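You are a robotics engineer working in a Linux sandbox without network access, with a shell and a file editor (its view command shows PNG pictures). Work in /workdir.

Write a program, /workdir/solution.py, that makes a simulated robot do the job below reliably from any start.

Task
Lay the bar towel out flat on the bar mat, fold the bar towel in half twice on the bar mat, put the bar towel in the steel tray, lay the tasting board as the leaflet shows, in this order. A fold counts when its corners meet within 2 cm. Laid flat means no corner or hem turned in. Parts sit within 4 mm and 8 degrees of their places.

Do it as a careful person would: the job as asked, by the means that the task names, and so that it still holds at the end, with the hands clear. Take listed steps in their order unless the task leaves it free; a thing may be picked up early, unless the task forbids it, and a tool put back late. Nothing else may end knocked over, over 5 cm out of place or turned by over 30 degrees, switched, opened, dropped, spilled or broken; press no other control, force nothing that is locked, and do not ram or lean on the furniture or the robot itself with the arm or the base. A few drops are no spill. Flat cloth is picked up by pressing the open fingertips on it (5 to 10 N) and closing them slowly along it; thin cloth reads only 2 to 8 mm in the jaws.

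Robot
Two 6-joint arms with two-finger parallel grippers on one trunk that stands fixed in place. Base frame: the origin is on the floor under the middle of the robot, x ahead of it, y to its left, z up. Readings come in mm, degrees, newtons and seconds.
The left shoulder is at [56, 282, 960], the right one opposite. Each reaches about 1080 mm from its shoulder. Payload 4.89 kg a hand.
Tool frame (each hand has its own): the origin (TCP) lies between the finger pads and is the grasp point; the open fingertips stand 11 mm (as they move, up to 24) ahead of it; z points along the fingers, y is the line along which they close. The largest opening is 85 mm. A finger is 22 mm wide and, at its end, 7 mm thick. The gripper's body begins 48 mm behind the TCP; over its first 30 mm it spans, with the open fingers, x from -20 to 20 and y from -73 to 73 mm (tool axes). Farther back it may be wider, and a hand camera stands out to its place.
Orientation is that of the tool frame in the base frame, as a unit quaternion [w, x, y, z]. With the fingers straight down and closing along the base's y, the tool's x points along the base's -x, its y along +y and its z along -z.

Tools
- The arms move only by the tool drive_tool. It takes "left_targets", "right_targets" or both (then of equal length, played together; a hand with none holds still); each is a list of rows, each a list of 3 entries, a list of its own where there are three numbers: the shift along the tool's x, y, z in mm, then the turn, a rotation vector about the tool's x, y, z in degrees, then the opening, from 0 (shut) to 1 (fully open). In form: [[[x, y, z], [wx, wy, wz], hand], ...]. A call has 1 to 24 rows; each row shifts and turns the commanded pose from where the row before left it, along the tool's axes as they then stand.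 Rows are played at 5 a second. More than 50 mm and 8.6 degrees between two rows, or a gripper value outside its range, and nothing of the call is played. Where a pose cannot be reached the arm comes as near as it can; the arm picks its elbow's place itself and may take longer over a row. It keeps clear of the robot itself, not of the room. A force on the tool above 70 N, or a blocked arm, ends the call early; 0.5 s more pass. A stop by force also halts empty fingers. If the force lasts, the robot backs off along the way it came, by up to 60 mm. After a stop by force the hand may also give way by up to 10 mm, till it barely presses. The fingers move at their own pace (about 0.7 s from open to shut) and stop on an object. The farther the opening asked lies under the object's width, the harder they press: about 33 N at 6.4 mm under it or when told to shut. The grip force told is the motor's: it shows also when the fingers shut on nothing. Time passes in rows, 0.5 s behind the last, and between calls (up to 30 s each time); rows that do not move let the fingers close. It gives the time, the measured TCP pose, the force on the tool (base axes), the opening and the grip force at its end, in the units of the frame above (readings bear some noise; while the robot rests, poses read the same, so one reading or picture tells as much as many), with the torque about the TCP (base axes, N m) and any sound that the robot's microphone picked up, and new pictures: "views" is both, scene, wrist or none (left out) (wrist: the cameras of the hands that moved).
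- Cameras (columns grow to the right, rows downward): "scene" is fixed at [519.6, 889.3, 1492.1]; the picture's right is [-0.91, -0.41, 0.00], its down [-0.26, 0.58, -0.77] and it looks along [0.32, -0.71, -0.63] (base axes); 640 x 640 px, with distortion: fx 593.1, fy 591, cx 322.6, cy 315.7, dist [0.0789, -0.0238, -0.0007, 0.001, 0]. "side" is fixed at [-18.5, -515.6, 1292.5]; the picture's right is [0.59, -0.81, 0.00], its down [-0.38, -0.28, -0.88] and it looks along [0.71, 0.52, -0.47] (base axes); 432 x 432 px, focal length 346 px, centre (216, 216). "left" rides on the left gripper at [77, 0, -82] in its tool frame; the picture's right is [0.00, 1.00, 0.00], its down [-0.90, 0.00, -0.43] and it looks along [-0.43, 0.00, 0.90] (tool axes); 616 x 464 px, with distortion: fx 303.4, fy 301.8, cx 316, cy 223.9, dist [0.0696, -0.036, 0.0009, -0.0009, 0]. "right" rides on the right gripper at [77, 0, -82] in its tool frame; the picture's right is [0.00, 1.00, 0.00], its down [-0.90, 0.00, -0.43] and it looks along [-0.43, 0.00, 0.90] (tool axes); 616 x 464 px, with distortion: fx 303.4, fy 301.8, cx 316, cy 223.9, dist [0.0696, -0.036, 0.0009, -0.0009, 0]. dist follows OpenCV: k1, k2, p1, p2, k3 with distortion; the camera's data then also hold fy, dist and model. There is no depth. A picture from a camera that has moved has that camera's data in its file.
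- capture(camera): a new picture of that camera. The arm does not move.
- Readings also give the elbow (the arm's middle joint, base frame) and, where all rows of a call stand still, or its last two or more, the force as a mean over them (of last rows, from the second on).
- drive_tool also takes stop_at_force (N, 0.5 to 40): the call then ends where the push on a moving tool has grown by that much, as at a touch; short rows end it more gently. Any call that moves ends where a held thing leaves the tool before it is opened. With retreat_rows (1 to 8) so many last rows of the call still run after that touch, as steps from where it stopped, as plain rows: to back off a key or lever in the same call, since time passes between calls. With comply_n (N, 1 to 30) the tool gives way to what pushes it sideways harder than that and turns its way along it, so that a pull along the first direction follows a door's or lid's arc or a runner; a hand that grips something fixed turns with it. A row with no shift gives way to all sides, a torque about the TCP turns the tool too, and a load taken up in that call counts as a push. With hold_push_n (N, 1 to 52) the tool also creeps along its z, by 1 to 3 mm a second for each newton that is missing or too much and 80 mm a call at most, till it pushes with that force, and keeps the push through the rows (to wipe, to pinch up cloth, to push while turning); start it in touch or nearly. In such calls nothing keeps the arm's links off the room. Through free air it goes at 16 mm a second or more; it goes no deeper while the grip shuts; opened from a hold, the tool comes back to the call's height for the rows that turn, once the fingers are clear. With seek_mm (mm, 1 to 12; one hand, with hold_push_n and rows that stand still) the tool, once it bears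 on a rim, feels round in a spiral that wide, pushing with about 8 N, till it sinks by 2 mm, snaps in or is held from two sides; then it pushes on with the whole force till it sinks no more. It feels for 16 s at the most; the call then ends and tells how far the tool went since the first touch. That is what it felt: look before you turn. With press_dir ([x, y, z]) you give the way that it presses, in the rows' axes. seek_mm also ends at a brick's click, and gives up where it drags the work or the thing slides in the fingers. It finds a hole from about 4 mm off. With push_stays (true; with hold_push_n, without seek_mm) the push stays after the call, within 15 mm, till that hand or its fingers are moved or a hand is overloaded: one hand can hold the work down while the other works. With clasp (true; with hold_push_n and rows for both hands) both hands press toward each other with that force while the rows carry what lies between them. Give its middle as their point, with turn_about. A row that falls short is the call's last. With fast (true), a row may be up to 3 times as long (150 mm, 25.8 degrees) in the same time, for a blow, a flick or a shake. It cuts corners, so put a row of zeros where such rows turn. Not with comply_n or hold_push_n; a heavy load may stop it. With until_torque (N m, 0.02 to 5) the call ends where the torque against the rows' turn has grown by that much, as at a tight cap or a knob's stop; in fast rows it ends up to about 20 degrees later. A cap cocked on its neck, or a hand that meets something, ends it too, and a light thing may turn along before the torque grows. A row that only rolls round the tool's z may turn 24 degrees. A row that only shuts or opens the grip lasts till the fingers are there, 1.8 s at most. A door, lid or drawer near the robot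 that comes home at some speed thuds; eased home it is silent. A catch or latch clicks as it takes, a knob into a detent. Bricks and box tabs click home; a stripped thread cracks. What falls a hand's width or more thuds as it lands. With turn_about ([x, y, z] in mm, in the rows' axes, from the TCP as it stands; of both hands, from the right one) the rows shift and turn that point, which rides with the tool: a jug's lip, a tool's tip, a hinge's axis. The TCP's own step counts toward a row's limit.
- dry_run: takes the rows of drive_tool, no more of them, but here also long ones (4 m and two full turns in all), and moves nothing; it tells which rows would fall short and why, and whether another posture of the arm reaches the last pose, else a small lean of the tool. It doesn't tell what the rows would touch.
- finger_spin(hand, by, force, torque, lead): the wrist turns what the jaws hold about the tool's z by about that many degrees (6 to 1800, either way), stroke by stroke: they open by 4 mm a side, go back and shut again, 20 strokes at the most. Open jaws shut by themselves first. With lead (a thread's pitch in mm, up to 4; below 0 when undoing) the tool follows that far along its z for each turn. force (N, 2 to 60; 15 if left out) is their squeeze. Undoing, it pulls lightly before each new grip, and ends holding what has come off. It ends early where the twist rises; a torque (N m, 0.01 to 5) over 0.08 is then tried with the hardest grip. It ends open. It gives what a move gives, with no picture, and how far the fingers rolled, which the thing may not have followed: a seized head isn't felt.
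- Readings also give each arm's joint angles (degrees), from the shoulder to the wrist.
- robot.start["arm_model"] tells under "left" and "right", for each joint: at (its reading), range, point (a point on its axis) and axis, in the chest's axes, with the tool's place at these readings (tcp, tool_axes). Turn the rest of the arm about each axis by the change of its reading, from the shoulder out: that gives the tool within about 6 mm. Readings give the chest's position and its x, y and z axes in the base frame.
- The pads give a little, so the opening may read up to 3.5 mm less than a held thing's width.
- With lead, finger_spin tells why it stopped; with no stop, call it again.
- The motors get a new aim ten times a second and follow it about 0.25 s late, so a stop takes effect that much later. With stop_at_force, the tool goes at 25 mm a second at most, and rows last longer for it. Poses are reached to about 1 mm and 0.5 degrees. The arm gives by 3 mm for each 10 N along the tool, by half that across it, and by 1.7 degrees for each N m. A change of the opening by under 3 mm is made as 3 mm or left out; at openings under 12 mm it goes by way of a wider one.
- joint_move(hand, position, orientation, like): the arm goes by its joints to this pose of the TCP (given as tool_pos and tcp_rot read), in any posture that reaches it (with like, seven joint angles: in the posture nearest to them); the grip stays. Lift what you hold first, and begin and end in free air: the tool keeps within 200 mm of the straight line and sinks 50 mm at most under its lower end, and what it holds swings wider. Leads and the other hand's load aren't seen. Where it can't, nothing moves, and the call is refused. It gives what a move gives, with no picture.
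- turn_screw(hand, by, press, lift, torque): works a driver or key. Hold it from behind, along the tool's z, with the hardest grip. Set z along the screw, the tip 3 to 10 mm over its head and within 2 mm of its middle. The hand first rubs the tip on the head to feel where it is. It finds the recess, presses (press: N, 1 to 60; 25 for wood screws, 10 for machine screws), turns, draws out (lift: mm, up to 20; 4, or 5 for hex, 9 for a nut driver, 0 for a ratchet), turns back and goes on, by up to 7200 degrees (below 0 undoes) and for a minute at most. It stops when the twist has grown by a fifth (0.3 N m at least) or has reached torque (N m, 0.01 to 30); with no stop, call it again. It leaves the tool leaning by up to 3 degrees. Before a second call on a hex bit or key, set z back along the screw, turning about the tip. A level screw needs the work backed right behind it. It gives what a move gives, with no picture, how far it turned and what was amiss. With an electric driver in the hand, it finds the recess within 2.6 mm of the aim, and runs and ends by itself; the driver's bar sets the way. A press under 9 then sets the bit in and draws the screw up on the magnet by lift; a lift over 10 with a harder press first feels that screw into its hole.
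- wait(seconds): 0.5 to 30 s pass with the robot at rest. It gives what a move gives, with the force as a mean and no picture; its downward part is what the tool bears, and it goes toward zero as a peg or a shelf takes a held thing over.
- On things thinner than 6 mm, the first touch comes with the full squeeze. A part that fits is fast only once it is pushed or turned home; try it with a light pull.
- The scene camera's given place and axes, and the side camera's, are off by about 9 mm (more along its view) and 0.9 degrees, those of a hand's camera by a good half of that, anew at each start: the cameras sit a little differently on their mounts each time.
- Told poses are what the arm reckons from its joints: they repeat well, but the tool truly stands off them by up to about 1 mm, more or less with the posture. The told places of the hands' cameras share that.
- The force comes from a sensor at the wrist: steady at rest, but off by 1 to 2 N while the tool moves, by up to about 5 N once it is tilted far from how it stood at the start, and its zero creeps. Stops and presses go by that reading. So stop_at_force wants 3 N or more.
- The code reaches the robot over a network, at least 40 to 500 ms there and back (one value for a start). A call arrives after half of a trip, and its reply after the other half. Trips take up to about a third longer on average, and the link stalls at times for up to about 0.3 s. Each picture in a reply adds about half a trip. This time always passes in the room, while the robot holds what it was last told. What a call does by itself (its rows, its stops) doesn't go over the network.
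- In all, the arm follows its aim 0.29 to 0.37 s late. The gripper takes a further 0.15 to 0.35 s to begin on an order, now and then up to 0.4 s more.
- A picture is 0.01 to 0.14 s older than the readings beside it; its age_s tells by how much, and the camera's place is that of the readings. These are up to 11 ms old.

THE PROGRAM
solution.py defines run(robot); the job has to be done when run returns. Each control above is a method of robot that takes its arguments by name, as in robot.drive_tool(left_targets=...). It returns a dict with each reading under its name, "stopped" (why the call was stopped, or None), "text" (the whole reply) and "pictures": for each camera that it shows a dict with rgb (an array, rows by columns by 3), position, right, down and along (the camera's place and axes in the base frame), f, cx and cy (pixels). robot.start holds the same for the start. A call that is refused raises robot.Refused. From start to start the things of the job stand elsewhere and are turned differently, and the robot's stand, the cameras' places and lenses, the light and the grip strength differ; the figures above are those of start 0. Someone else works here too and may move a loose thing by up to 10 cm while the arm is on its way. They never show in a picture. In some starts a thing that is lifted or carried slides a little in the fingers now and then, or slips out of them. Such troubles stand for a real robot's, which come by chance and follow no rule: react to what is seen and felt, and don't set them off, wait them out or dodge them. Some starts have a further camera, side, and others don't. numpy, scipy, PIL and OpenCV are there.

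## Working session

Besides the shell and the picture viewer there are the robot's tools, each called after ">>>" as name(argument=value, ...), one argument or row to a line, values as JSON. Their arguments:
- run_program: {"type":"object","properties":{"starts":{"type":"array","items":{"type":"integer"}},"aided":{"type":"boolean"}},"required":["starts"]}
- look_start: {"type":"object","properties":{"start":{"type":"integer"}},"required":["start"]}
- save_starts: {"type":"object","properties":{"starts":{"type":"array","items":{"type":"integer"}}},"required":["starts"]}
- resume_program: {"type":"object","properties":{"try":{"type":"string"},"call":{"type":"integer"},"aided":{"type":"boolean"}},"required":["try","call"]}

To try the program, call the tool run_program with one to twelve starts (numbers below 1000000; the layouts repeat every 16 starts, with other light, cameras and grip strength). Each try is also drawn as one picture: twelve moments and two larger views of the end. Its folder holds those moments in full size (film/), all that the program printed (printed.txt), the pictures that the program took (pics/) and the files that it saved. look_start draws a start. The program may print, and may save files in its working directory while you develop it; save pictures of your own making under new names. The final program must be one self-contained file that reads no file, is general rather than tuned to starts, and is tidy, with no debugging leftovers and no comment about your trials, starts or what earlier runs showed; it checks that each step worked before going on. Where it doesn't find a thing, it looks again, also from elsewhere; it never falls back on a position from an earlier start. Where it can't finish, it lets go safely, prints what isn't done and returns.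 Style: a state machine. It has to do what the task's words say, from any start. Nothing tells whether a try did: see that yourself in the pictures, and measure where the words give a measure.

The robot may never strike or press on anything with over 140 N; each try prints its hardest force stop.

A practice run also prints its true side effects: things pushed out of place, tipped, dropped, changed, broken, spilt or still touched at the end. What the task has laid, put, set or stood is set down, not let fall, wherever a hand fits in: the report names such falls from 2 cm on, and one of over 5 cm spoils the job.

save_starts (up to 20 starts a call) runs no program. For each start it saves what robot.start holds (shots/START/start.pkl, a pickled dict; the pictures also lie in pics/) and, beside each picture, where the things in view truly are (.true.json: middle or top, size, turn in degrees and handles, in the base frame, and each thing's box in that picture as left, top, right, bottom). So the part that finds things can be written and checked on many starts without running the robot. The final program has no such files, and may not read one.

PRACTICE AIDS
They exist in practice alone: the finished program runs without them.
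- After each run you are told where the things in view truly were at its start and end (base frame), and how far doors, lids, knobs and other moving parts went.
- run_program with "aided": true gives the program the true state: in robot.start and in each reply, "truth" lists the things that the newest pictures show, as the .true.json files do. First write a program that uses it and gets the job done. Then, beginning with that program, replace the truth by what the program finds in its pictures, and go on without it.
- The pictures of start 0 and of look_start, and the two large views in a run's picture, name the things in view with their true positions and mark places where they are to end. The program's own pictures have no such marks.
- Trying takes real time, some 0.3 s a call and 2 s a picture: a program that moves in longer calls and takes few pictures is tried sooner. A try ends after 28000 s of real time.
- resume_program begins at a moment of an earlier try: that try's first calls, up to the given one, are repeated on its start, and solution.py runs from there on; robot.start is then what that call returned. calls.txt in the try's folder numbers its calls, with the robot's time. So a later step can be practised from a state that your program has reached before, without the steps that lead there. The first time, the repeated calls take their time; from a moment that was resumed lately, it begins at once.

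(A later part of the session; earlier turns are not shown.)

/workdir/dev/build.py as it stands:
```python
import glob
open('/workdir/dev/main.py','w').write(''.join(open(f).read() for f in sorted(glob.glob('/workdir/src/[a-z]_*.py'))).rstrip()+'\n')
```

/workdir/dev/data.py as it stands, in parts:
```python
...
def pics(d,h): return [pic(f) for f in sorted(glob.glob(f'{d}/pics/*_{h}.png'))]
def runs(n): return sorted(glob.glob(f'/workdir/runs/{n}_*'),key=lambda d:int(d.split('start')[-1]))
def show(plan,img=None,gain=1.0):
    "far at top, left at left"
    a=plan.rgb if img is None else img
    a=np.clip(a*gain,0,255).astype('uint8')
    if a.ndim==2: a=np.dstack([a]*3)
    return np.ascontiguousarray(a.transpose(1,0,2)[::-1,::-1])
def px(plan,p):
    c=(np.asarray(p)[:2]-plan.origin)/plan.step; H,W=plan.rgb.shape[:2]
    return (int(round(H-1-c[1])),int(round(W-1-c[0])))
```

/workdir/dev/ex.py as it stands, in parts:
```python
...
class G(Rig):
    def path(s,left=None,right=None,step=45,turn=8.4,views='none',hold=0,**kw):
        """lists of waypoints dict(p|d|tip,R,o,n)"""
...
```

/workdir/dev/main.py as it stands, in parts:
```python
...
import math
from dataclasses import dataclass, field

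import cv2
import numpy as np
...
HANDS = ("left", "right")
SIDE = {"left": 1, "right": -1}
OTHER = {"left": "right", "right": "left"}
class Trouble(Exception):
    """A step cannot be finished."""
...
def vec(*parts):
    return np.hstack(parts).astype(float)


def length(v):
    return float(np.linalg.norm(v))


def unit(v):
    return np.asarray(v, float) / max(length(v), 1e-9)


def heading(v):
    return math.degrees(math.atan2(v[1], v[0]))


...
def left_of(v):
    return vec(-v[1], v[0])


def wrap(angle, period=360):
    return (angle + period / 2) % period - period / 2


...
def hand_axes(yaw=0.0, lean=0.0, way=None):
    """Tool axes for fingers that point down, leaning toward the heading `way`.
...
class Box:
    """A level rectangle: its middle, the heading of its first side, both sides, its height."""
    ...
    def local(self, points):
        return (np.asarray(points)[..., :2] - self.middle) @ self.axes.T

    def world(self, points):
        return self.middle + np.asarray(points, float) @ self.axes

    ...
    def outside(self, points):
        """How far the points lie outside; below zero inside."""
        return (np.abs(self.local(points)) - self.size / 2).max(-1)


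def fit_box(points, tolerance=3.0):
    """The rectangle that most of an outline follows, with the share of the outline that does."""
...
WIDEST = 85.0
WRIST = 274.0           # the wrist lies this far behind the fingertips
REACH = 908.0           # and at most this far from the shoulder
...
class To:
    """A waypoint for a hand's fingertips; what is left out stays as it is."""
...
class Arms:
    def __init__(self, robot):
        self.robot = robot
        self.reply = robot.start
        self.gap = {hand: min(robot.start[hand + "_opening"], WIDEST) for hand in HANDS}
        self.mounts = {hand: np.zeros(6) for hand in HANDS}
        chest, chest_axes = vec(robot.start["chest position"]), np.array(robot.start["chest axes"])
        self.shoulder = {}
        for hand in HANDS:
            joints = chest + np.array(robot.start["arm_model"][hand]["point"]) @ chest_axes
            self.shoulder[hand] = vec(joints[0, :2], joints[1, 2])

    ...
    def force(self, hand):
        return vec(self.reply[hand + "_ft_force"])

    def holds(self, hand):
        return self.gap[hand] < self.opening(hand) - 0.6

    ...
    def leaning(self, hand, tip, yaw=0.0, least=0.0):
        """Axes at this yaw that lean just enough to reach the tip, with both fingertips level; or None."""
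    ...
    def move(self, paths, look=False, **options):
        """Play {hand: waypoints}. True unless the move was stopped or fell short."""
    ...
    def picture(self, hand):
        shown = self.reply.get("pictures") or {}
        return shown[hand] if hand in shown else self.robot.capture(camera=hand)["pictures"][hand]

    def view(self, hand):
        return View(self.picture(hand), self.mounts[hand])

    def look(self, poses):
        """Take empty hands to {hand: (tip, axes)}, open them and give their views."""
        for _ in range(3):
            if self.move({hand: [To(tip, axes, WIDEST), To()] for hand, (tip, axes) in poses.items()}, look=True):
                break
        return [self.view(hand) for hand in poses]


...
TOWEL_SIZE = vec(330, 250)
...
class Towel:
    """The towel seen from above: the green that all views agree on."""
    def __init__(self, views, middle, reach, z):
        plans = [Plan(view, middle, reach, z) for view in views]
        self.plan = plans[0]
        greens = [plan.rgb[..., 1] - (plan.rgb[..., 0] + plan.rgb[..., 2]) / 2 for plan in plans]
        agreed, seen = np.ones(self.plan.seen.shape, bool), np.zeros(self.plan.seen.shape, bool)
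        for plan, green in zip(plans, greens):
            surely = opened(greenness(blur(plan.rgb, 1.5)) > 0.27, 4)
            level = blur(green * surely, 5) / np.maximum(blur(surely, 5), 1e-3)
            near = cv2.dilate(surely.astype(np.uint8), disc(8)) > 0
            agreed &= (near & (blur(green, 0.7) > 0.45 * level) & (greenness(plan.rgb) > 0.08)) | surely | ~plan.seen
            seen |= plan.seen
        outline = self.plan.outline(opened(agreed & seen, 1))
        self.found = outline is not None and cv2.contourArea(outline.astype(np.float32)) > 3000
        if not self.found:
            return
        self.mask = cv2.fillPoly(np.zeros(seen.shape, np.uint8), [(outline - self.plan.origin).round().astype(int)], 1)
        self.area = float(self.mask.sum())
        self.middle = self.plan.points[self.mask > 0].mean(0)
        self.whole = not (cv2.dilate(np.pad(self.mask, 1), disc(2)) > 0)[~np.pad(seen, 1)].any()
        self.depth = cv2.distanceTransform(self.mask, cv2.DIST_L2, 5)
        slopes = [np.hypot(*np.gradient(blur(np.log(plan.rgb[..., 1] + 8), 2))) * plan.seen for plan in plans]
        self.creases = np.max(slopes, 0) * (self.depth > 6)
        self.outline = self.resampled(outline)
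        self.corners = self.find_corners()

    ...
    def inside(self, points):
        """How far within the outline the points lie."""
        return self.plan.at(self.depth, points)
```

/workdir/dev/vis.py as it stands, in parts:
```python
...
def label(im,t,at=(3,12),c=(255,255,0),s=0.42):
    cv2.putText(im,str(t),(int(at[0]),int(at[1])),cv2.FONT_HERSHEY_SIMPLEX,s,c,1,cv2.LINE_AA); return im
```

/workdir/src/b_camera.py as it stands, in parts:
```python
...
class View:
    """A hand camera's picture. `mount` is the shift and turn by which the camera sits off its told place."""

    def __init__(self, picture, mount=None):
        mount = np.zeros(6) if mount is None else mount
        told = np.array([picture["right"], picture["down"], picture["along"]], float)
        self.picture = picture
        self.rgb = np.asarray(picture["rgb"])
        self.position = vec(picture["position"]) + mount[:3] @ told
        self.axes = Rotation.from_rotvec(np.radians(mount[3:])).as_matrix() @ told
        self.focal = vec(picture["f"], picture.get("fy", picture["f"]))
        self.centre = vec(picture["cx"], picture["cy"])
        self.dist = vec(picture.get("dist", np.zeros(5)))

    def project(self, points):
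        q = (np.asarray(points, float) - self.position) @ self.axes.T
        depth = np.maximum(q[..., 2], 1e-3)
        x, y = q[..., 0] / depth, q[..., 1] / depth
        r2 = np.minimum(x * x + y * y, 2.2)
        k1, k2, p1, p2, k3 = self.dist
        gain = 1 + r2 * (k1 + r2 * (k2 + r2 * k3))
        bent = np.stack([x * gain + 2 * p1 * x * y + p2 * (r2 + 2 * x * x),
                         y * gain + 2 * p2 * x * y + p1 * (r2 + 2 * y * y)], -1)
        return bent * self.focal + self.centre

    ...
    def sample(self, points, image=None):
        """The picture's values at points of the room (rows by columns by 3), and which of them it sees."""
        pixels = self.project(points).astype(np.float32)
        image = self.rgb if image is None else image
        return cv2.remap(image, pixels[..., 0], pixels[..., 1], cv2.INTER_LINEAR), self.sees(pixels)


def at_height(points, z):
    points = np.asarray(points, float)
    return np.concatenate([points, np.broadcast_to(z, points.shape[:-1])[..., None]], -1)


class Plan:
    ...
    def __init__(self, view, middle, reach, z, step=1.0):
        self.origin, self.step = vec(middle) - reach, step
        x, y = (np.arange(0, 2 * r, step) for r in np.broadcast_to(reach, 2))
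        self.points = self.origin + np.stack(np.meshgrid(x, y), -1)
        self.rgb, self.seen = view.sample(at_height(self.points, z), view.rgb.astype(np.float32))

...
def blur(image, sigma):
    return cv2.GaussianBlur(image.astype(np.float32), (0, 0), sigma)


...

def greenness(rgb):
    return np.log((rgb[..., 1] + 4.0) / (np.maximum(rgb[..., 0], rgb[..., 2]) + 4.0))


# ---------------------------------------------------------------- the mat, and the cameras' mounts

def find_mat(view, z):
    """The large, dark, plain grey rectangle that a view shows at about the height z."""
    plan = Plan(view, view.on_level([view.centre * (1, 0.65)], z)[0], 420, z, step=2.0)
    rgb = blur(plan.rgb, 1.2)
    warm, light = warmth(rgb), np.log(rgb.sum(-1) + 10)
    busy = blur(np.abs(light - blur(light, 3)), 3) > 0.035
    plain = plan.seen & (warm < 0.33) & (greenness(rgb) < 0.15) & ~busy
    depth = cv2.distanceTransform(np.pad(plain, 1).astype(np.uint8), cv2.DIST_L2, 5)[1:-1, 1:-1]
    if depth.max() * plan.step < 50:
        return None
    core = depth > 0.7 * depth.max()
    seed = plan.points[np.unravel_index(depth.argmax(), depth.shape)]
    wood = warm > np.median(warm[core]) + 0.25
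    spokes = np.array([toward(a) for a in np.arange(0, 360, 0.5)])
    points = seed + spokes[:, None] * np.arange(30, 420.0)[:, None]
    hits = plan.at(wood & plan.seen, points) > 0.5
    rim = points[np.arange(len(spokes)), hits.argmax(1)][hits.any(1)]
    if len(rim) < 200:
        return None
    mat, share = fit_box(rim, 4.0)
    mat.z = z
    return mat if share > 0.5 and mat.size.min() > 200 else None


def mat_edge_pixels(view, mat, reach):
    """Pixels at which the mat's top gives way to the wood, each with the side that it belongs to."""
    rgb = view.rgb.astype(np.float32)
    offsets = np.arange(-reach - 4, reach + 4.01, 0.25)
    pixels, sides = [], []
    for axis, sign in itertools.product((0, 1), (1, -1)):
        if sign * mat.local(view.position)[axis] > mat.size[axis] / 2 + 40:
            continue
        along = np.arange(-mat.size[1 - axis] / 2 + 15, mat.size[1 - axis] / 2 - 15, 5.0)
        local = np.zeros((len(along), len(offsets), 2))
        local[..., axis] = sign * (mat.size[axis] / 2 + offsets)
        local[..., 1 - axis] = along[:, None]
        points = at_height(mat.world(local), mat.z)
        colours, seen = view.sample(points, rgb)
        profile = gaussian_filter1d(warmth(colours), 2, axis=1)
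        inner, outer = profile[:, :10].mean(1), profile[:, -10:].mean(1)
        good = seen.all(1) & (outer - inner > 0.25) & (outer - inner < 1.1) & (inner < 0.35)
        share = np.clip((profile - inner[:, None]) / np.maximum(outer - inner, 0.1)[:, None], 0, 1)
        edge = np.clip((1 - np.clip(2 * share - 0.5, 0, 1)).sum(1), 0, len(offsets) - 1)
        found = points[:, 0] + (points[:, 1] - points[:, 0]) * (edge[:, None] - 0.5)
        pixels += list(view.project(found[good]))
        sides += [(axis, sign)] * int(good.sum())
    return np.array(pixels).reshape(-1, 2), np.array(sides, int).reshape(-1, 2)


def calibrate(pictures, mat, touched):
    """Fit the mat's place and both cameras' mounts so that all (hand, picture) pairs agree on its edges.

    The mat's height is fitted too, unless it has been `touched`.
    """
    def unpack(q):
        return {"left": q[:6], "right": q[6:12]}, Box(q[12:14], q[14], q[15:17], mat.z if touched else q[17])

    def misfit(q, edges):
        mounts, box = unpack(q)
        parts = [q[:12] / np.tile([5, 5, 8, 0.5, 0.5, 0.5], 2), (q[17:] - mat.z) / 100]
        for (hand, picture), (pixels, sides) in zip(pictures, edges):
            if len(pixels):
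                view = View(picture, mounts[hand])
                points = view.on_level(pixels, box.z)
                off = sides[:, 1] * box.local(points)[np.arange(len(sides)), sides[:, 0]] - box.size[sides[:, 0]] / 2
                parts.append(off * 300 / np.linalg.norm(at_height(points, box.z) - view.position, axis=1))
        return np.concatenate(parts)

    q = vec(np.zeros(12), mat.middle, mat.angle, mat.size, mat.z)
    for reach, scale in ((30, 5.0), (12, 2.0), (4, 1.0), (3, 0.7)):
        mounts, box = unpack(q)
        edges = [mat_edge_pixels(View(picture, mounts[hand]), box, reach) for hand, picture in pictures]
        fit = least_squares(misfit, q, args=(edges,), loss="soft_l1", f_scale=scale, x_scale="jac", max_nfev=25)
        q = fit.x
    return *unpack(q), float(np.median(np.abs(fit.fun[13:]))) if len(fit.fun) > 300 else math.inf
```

```bash
cd /workdir && python3 - <<'EOF'
p='/workdir/src/b_camera.py'; s=open(p).read()
s=s.replace('''    """A hand camera's picture. `mount` is the shift and turn by which the camera sits off its told place."""

    def __init__(self, picture, mount=None):
''','''    """A hand camera's picture.

    `mount` is the shift and turn by which the camera sits off its told place; `balance` undoes its colour cast.
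    """

    def __init__(self, picture, mount=None, balance=1.0):
''').replace('''        self.picture = picture
        self.rgb = np.asarray(picture["rgb"])
''','''        self.picture, self.balance = picture, balance
''').replace('''    def project(self, points):''','''    @cached_property
    def rgb(self):
        return (np.asarray(self.picture["rgb"]) * self.balance).astype(np.float32)

    def project(self, points):''').replace('view.sample(at_height(self.points, z), view.rgb.astype(np.float32))','view.sample(at_height(self.points, z))').replace('''    rgb = view.rgb.astype(np.float32)
''','').replace('view.sample(points, rgb)','view.sample(points)')
s=s.replace('''def greenness(rgb):
    return np.log((rgb[..., 1] + 4.0) / (np.maximum(rgb[..., 0], rgb[..., 2]) + 4.0))
''','''def greenness(rgb):
    """Near one on the towel; near zero or below on other things."""
    red, green, blue = np.moveaxis(np.log(rgb + 2.0), -1, 0)
    return np.minimum((green - red) / 0.5, np.minimum(green - blue, 0.8 - (green - blue)) / 0.33)
''').replace('(greenness(rgb) < 0.15)','(greenness(rgb) < 0.4)')
s=s.replace('''def calibrate(''','''def colour_balance(view, mat):
    """The gains that make the mat neutral grey in this camera."""
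    colours, seen = view.sample(at_height(mat.world(np.mgrid[-20:21, -20:21].T / 45 * mat.size), mat.z))
    grey = np.median(colours[seen & (greenness(colours) < 0.3)], 0)
    return grey.mean() / grey


def calibrate(''')
open(p,'w').write(s)
p='/workdir/src/a_geometry.py'; s=open(p).read()
s=s.replace('from dataclasses import dataclass, field\n','from dataclasses import dataclass, field\nfrom functools import cached_property\n')
open(p,'w').write(s)
p='/workdir/src/c_arms.py'; s=open(p).read()
s=s.replace('''        self.mounts = {hand: np.zeros(6) for hand in HANDS}
''','''        self.mounts = {hand: np.zeros(6) for hand in HANDS}
        self.balance = {hand: 1.0 for hand in HANDS}
''').replace('View(self.picture(hand), self.mounts[hand])','View(self.picture(hand), self.mounts[hand], self.balance[hand])').replace('WRIST = 274.0 ','WRIST = 266.0 ')
open(p,'w').write(s)
p='/workdir/src/d_towel_sight.py'; s=open(p).read()
s=s.replace('> 0.27, 4)','> 0.55, 4)').replace('(greenness(plan.rgb) > 0.08)','(greenness(blur(plan.rgb, 0.7)) > 0.1)')
open(p,'w').write(s)
EOF
cat > src/e_survey.py <<'EOF'
# ---------------------------------------------------------------- the survey

def over_mat(mat, ahead, left, up):
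    return vec(mat.world((ahead, left)), mat.z + up)


def survey(arms):
    """Find the mat, feel its height and set both hand cameras right by its edges."""
    height = arms.shoulder["left"][2]
    mat = None
    for ahead, aside, lean in ((700, 140, 0), (620, 140, 15), (650, 330, 5)):
        views = arms.look({hand: (vec(ahead, SIDE[hand] * aside, height + 140), hand_axes(0, lean)) for hand in HANDS})
        mat = mat_from_pair(views)
        if mat:
            break
    else:
        raise Trouble("the bar mat was not found")

    pictures = [(hand, view.picture) for hand, view in zip(HANDS, views)]
    for ahead, aside, up, yaw, lean in ((-110, 150, 230, 0, 20), (-20, 150, 240, 70, 0), (-20, 150, 220, -70, 0)):
        views = arms.look({hand: (over_mat(mat, ahead, SIDE[hand] * aside, up), hand_axes(mat.angle + yaw, lean))
                           for hand in HANDS})
        pictures += [(hand, view.picture) for hand, view in zip(HANDS, views)]
    arms.mounts, mat, misfit = calibrate(pictures, mat, touched=False)
    if misfit > 1.0:
        raise Trouble("the pictures of the bar mat do not agree")
    arms.balance = {hand: colour_balance(View(picture, arms.mounts[hand]), mat) for hand, picture in pictures[:2]}

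    spots = {hand: over_mat(mat, -90, SIDE[hand] * 110, 0) for hand in HANDS}
    arms.move({hand: [To(spots[hand] + (0, 0, 110), hand_axes(mat.angle), 0), To(spots[hand] + (0, 0, 14))]
               for hand in HANDS})
    arms.move({hand: To(rows=10) for hand in HANDS}, hold_push_n=4)
    if all(arms.force(hand)[2] > 2 for hand in HANDS):
        mat.z = np.mean([arms.tip(hand)[2] for hand in HANDS])
        arms.mounts, mat, _ = calibrate(pictures, mat, touched=True)
    arms.move({hand: To(by=(0, 0, 120)) for hand in HANDS})
    return mat


def mat_from_pair(views):
    """The mat, with its height from the shift between two views; or None."""
    z = views[0].position[2] - 450
    mats = [find_mat(view, z) for view in views]
    if not all(mats):
        return None
    base = (views[0].position - views[1].position)[:2]
    scale = 1 / (1 - (mats[0].middle - mats[1].middle) @ base / (base @ base))
    middle = np.mean([view.position[:2] + (mat.middle - view.position[:2]) * scale
                      for view, mat in zip(views, mats)], 0)
    if np.abs(mats[0].size / mats[1].size - 1).max() > 0.12 or not 0.6 < scale < 1.5:
        return None
    return Box(middle, (mats[0].angle + mats[1].angle) / 2, (mats[0].size + mats[1].size) / 2 * scale,
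               views[0].position[2] - 450 * scale)


EOF
cat > src/f_towel_work.py <<'EOF'
# ---------------------------------------------------------------- handling the towel

FINGER = 7.0
PAR = dict(gap=40, tail=8, inset=9, sweep=0, press=4, extra=0)


@dataclass
class Pinch:
    """Where to set the open fingertips on the cloth, the line they close along, and the hand's shift meanwhile."""
    middle: np.ndarray
    along: np.ndarray
    gap: float
    slide: np.ndarray


def corner_pinch(towel, corner, aim, gap):
    """A pinch at a corner that closes along the side leading toward `aim`, with both fingertips on the cloth."""
    direct = unit(aim - corner.tip)
    along = max(corner.sides, key=lambda side: side @ direct)
    if corner.clean < 0.3 or along @ direct < 0.85:
        along = direct
    across = left_of(along) * np.sign(left_of(along) @ (corner.sides[0] + corner.sides[1]) or 1)
    start = corner.point if corner.clean > 0.3 else corner.tip
    shifts = sorted(itertools.product(range(0, 60, 2), range(-30, 32, 2)), key=length)
    outer = np.array([start + along * (PAR['tail'] + a) + across * (PAR['inset'] + b) for a, b in shifts])
    on_cloth = np.minimum(towel.inside(outer) + 1.5, towel.inside(outer + along * (gap + FINGER / 2)) + 1.5)
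    good = on_cloth > (3 if corner.clean > 0.3 else 8)
    return Pinch(outer[good.argmax()] + along * gap / 2, along, gap, along * gap / 2)


def towel_lies_flat(towel):
    box, share = fit_box(towel.outline)
    gaps = [np.linalg.norm(towel.outline - corner, axis=1).min() for corner in box.corners()]
    return share > 0.7 and max(gaps) < 8 and (np.sort(box.size) > np.sort(TOWEL_SIZE) - 9).all()


def corner_pairs(towel):
    """Pairs of corners by which to lift the towel, the most promising first."""
    scored = []
    for a, b in itertools.combinations(towel.corners, 2):
        a, b = sorted((a, b), key=lambda corner: -corner.clean)
        span = length(b.tip - a.tip)
        if span < 130:
            continue
        score = span / 400
        off_side = math.degrees(math.acos(min(1, max(side @ unit(b.tip - a.tip) for side in a.sides))))
        if a.clean > 0.45 and off_side < 22:
            short = min(abs(span - side) for side in TOWEL_SIZE)
            score += 1 + a.clean + b.clean - off_side / 40 + 1.0 * math.exp(-(short / 35) ** 2)
        scored.append((score, a, b))
    return [(a, b) for _, a, b in sorted(scored, key=lambda entry: -entry[0])]


class TowelWork:
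    def __init__(self, arms, mat):
        self.arms, self.mat = arms, mat
        self.misses = 0

    def see(self):
        """The towel on and around the mat, from both hands held high."""
        views = self.arms.look({hand: (over_mat(self.mat, -80, SIDE[hand] * 140, 370), hand_axes(self.mat.angle))
                                for hand in HANDS})
        return Towel(views, self.mat.middle, (300, 520), self.mat.z + 1)

    def see_closely(self, hand, middle):
        """The towel around a place, from two sides with one hand."""
        views = []
        for aside in (60, -60):
            tip = vec(middle + (-130, aside), self.mat.z + 230)
            views += self.arms.look({hand: (tip, self.arms.leaning(hand, tip, least=12))})
        return Towel(views, middle, 260, self.mat.z)

    def pinch(self, pinches, axes, z, force=6):
        """Press the open fingertips on the cloth and shut them slowly. True if every hand has cloth."""
        arms = self.arms
        hover = {hand: To(vec(pinch.middle, z + 90), axes[hand], pinch.gap) for hand, pinch in pinches.items()}
        if not arms.move({hand: [way, To()] for hand, way in hover.items()}):
            return False
        arms.move({hand: To(vec(pinch.middle, z + 5), step=25) for hand, pinch in pinches.items()})
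        arms.move({hand: [To(rows=3), To(gap=0, by=vec(pinch.slide, 0), rows=6), To(rows=2)]
                   for hand, pinch in pinches.items()}, hold_push_n=force)
        return all(arms.holds(hand) for hand in pinches)

    def unpinch(self, slides, gap):
        """Open the fingers while they press, so that they smooth out their pleat, and rise."""
        if PAR['press']:
            self.arms.move({hand: [To(rows=3), To(gap=gap, by=vec(slide, 0), rows=6), To()]
                            for hand, slide in slides.items()}, hold_push_n=PAR['press'])
        else:
            self.arms.move({hand: [To(gap=gap, by=vec(slide, 0), rows=5), To(rows=2)] for hand, slide in slides.items()})
        self.rise(slides)

    def rise(self, hands):
        for _ in range(2):
            if self.arms.move({hand: [To(by=(0, 0, 20), rows=2), To(by=(0, 0, 80))] for hand in hands}):
                return

    def carry(self, paths):
        """Move hands that hold cloth. True if they arrive and all still hold it."""
        return self.arms.move(paths) and all(self.arms.holds(hand) for hand in paths)

    def put_down(self):
        """Lay whatever the hands hold on the mat, drawn out toward the holding side, and let go."""
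        arms, mat = self.arms, self.mat
        holding = [hand for hand in HANDS if arms.holds(hand)]
        if len(holding) == 2:
            arms.move({hand: To(over_mat(mat, -60, SIDE[hand] * 110, 8), hand_axes(mat.angle), step=30)
                       for hand in HANDS})
        elif holding:
            hand, other = holding[0], OTHER[holding[0]]
            arms.move({other: To(over_mat(mat, -140, SIDE[other] * 300, 300), hand_axes(mat.angle), WIDEST)})
            up = max(arms.tip(hand)[2] - mat.z, 100)
            arms.move({hand: [To(over_mat(mat, -30, 0, up)),
                              To(over_mat(mat, -30, SIDE[hand] * 150, 8), hand_axes(mat.angle), step=30)]})
        arms.move({hand: [To(gap=45, rows=3), To(rows=2)] for hand in HANDS})
        self.rise(holding or HANDS)

    def fetch(self, towel):
        """Lift the towel by its best corner with one hand and draw it out across the mat."""
        arms, mat = self.arms, self.mat
        hand = "left" if mat.local(towel.middle)[1] > 0 else "right"
        arms.move({OTHER[hand]: To(over_mat(mat, -200, -SIDE[hand] * 330, 330), hand_axes(mat.angle))})
        towel = self.see_closely(hand, towel.middle)
        if not towel.found:
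            return
        ranked = sorted(towel.corners, key=lambda corner: -corner.clean)
        for corner in ranked[self.misses // 3 % max(len(ranked), 1):]:
            choices = [corner_pinch(towel, corner, corner.tip + side * 100, 44 + 5 * (self.misses % 3))
                       for side in corner.sides]
            for pinch in sorted(choices, key=lambda pinch: abs(wrap(heading(pinch.along) - 90, 180))):
                axes = arms.leaning(hand, vec(pinch.middle, mat.z + 90), wrap(heading(pinch.along) - 90, 180))
                if axes is None:
                    continue
                pinch.slide = np.zeros(2)
                if not self.pinch({hand: pinch}, {hand: axes}, mat.z, force=7):
                    self.misses += 1
                    arms.move({hand: To(gap=pinch.gap, by=(0, 0, 8), rows=3)})
                    return self.rise([hand])
                side = SIDE[hand]
                high = over_mat(mat, -40, -side * 130, 410)
                done = self.carry({hand: [To(by=(0, 0, 120), step=30),
                                          To(over_mat(mat, 0, side * 200, 330), hand_axes(mat.angle, 15)),
                                          To(high, hand_axes(mat.angle, 30, mat.angle - side * 40)), To(rows=3),
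                                          To(over_mat(mat, -20, side * 60, 150), hand_axes(mat.angle), step=28),
                                          To(over_mat(mat, -20, side * 180, 8), step=28)]})
                if not done:
                    return self.put_down()
                arms.move({hand: [To(gap=45, rows=3), To(rows=2)]})
                return self.rise([hand])
        self.misses += 1

    def spread(self, towel):
        """Lift the towel by two corners, stretch it between the hands and draw it over the mat."""
        arms, mat = self.arms, self.mat
        gap = PAR['gap'] + 5 * (self.misses % 3)
        for pair in corner_pairs(towel):
            corners = dict(zip(HANDS, sorted(pair, key=lambda corner: -mat.local(corner.tip)[1])))
            line = unit(corners["left"].tip - corners["right"].tip)
            pinches = {hand: corner_pinch(towel, corners[hand], corners[OTHER[hand]].tip, gap) for hand in HANDS}
            axes = {hand: arms.leaning(hand, vec(pinch.middle, mat.z + 90), heading(-SIDE[hand] * pinch.along) - 90)
                    for hand, pinch in pinches.items()}
            if all(way is not None for way in axes.values()):
                break
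        else:
            return self.fetch(towel)
        note('pair', *[(c.tip.round(), round(c.clean, 2)) for c in corners.values()])
        if not self.pinch(pinches, axes, mat.z):
            self.misses += 1
            note('MISS')
            return self.unpinch({hand: -pinch.slide for hand, pinch in pinches.items()}, gap) if arms.tip("left")[2] < mat.z + 30 else None
        self.misses = 0
        cloth_is_near = left_of(line) @ (towel.middle - corners["right"].tip) > 0
        if not self.lay(1 if cloth_is_near else -1):
            note('LOST')
            return self.put_down()
        self.unpinch({hand: mat.axes[1] * SIDE[hand] * (gap / 2 + PAR['sweep'] + PAR['extra']) for hand in HANDS}, gap)

    def abreast(self, ahead, middle, span, up, least=0, **pace):
        """A waypoint for each hand, side by side over the mat."""
        tips = {hand: over_mat(self.mat, ahead, middle + SIDE[hand] * span / 2, up) for hand in HANDS}
        axes = {hand: self.arms.leaning(hand, tip, self.mat.angle, least) for hand, tip in tips.items()}
        return {hand: To(tips[hand], hand_axes(self.mat.angle, 35) if axes[hand] is None else axes[hand], **pace)
                for hand in HANDS}

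    def carry_abreast(self, *stations):
        return self.carry({hand: [station[hand] for station in stations] for hand in HANDS})

    def lay(self, way):
        """With the towel in both hands: stretch it, and draw it away from the robot (way 1) or toward it (-1)."""
        arms, mat = self.arms, self.mat
        span = length(arms.tip("left") - arms.tip("right")) - 8
        if not self.carry({hand: To(by=(0, 0, 110) + vec(unit(arms.tip(OTHER[hand]) - arms.tip(hand))) * 4, step=30)
                           for hand in HANDS}):
            return False
        if not self.carry_abreast(self.abreast(-way * 60, -15, span, 280)):
            return False
        arms.move({hand: To(by=vec(mat.axes[1] * SIDE[hand] * (420 - span) / 2, 0), step=5) for hand in HANDS},
                  stop_at_force=3)
        span = length(arms.tip("left") - arms.tip("right")) - 8
        note('taut', span + 8)
        depth = TOWEL_SIZE[0] if span < 245 else TOWEL_SIZE[1]
        middle = -20 if span < 320 else -5
        end = way * (depth / 2 - 12) - 12
        start = np.clip(-way * (depth / 2 + 25) - 12, 20 - mat.size[0] / 2, mat.size[0] / 2 - 50)
        return self.carry_abreast(
            self.abreast(start + way * 40, middle, span, depth + 25),
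            self.abreast(start, middle, span, depth + 25), self.abreast(start, middle, span, depth + 25, rows=3),
            self.abreast(start + way * 15, middle, span, depth - 10, step=25),
            self.abreast(end - way * 45, middle, span, 40, step=25),
            self.abreast(end - way * 12, middle, span, 24, step=20),
            self.abreast(end, middle, span - 2 * PAR['sweep'], 6, rows=2))


EOF
cat > src/z_dev.py <<'EOF'
def note(*a): pass
EOF
cat > dev/harness.py <<'EOF'
import sys,os,time,pickle,random,traceback
import numpy as np, cv2
import main
from main import *
from data import show,px,label
from PIL import Image
np.set_printoptions(precision=0,suppress=True,linewidth=200)
LOG=open('log.txt','a'); T0=time.time()
START=int(os.getcwd().split('start')[-1].split('_')[0])
def log(*a): print(*a,file=LOG,flush=True)
class Spy:
    "logs replies and keeps the newest truth"
    def __init__(s,robot): s._r=robot; s.start=robot.start; s.Refused=robot.Refused; s.truth={}; s.t=0; s.n=0; s.last=robot.start; s._take(robot.start)
    def _take(s,r):
        if isinstance(r.get('truth'),list):
            for t in r['truth']: s.truth[t['name']]=t
        if 'left_tool_pos' in r: s.last=r
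        s.t=r.get('time',s.t)
    def __getattr__(s,k):
        f=getattr(s._r,k)
        def call(**kw):
            r=f(**kw); s.n+=1; s._take(r)
            ex=[l for l in r['text'].split('\n') if l and not l.startswith(('time','left_','right_','chest','left joints','right joints')) and 'as was asked' not in l]
            if ex and k!='capture': log(f'   !! {s.n}',' | '.join(ex)[:260])
            return r
        return call
    def towel(s):
        t=s.truth.get('bar towel')
        return '' if not t else ' '.join('(%d %d %d)'%tuple(c) for c in t['own_corners'])+f" open {t['lies_open']} top {t['top_z']:.0f}"
    def note(s,*a):
        r=s.last
        log(f'{s.t:.0f}s #{s.n}',*[round(x,1) if isinstance(x,float) else x for x in a],f"o {r['left_opening']:.1f} {r['right_opening']:.1f}")
def draw(t,title='',truth=None,gain=1.3,crop=None):
    im=show(t.plan,gain=gain)
    if t.found:
        for c in t.corners:
            cv2.circle(im,px(t.plan,c.point),3,(255,0,255),1); q=px(t.plan,c.tip); label(im,f'{c.clean:.2f}',(q[0]-15,q[1]-6),(255,255,255),0.5)
    if truth:
        for c in truth['own_corners']: cv2.circle(im,px(t.plan,c),2,(255,0,0),-1)
    if crop is not None:
        q=px(t.plan,crop); im=np.ascontiguousarray(im[max(q[1]-200,0):q[1]+200,max(q[0]-240,0):q[0]+240])
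    return label(im,title,(3,15),s=0.55)
N=[0]
def snap(spy,t,title,crop=(795,-10)):
    Image.fromarray(draw(t,f'{START} {N[0]} {title}',spy.truth.get('bar towel'),crop=crop)).save(f'top{N[0]:02d}.png'); 
    log(f'== {N[0]} {title} t{spy.t:.0f} #{spy.n} real{time.time()-T0:.0f}',spy.towel()); N[0]+=1
def begin(robot):
    spy=Spy(robot); main.note=spy.note
    return spy
EOF
cat > solution.py <<'EOF'
import sys
sys.path.insert(0,'/workdir/dev')
from harness import *
def run(robot):
    spy=begin(robot); arms=Arms(spy); rnd=random.Random(START)
    mat=survey(arms); np.set_printoptions(precision=1); log('mat',mat.middle,round(mat.angle,2),mat.size,round(mat.z,1),arms.mounts); np.set_printoptions(precision=0)
    pickle.dump((mat,arms.mounts,arms.balance),open('cal.pkl','wb'))
    w=TowelWork(arms,mat)
    while time.time()-T0<1500:
        t=w.see()
        snap(spy,t,f'flat={t.found and towel_lies_flat(t)}')
        if not t.found: break
        PAR.update(gap=rnd.choice([36,44]),tail=rnd.choice([3,8,14]),inset=rnd.choice([5,9,13]),sweep=rnd.choice([0,10]),press=rnd.choice([0,3,3]),extra=rnd.choice([0,6]))
        if mat.outside(t.middle)>-40:
            PAR.update(tail=10,inset=12); w.fetch(t)
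        else:
            log('PAR',PAR); w.spread(t)
EOF
python3 dev/build.py; cd dev; cat > t_cal.py <<'EOF'
from main import *; from data import *; import time
for d in runs('009'):
    L=pics(d,'left')[1:6]; R=pics(d,'right')[1:6]; t=time.time()
    m=mat_from_pair([View(L[4]),View(R[4])])
    mo,b,e=calibrate([('left',p) for p in L]+[('right',p) for p in R],m,False)
    bal={h:colour_balance(View(p,mo[h]),b) for h,p in (('left',L[4]),('right',R[4]))}
    t=Towel([View(L[4],mo['left'],bal['left']),View(R[4],mo['right'],bal['right'])],b.middle,(300,520),745)
    print(d[-2:],m.middle,m.size,round(m.z),b.middle,round(b.z,1),round(e,2),t.found and (t.middle,t.area,t.whole))
EOF
python3 t_cal.py
```

```text
48 [797.9  -2.1] [366.3 427.4] 747 [800.2  -9.5] 741.1 0.14 (array([ 908.6, -321.8]), 6064.0, False)
49 [792.9 -15.6] [363.4 424.3] 749 [799.   -8.3] 740.5 0.09 (array([ 907.1, -313.3]), 5867.0, False)
50 [799.8  -6.7] [371.7 433.8] 731 [798.6  -9.1] 741.3 0.12 (array([ 907.3, -317.7]), 6014.0, False)
51 [816.9  -9.5] [393.2 435.1] 731 [799.9  -8.5] 743.2 0.17 (array([ 906. , -313.4]), 5241.0, False)
52 [796.5 -16.1] [370.  430.3] 750 [799.6 -11.2] 738.6 0.14 (array([ 907.5, -320. ]), 5993.0, False)
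53 [785.9  -7.9] [354.2 415. ] 759 [800.5  -8.9] 742.4 0.12 (array([ 912.1, -322. ]), 6795.0, False)
54 [798.2  -9.4] [369.1 431.3] 743 [800.   -9.1] 741.5 0.13 (array([ 903. , -316.6]), 4629.0, False)
55 [799.9 -12. ] [373.5 434.9] 738 [800.6 -10.1] 741.9 0.12 (array([ 908.7, -319.6]), 5963.0, False)
56 [797.4 -15.2] [368.5 429.7] 736 [798.8  -9.5] 738.9 0.15 (array([ 903.8, -317.3]), 5442.0, False)
57 [788.3  -7.9] [354.8 415.8] 763 [798.6  -9.8] 741.3 0.11 (array([ 905.5, -314.8]), 5618.0, False)
```

```bash
cd /workdir && python3 - <<'EOF'
p='/workdir/src/f_towel_work.py'; s=open(p).read()
s=s.replace('''        end = way * (depth / 2 - 12) - 12
        start = np.clip(-way * (depth / 2 + 25) - 12, 20 - mat.size[0] / 2, mat.size[0] / 2 - 50)
''','''        end = way * (depth / 2 - 8) - 10
        start = np.clip(-way * (depth / 2 + 30) - 10, -10 - mat.size[0] / 2, mat.size[0] / 2 - 35)
''')
open(p,'w').write(s)
EOF
python3 dev/build.py
```

```text
(no output)
```

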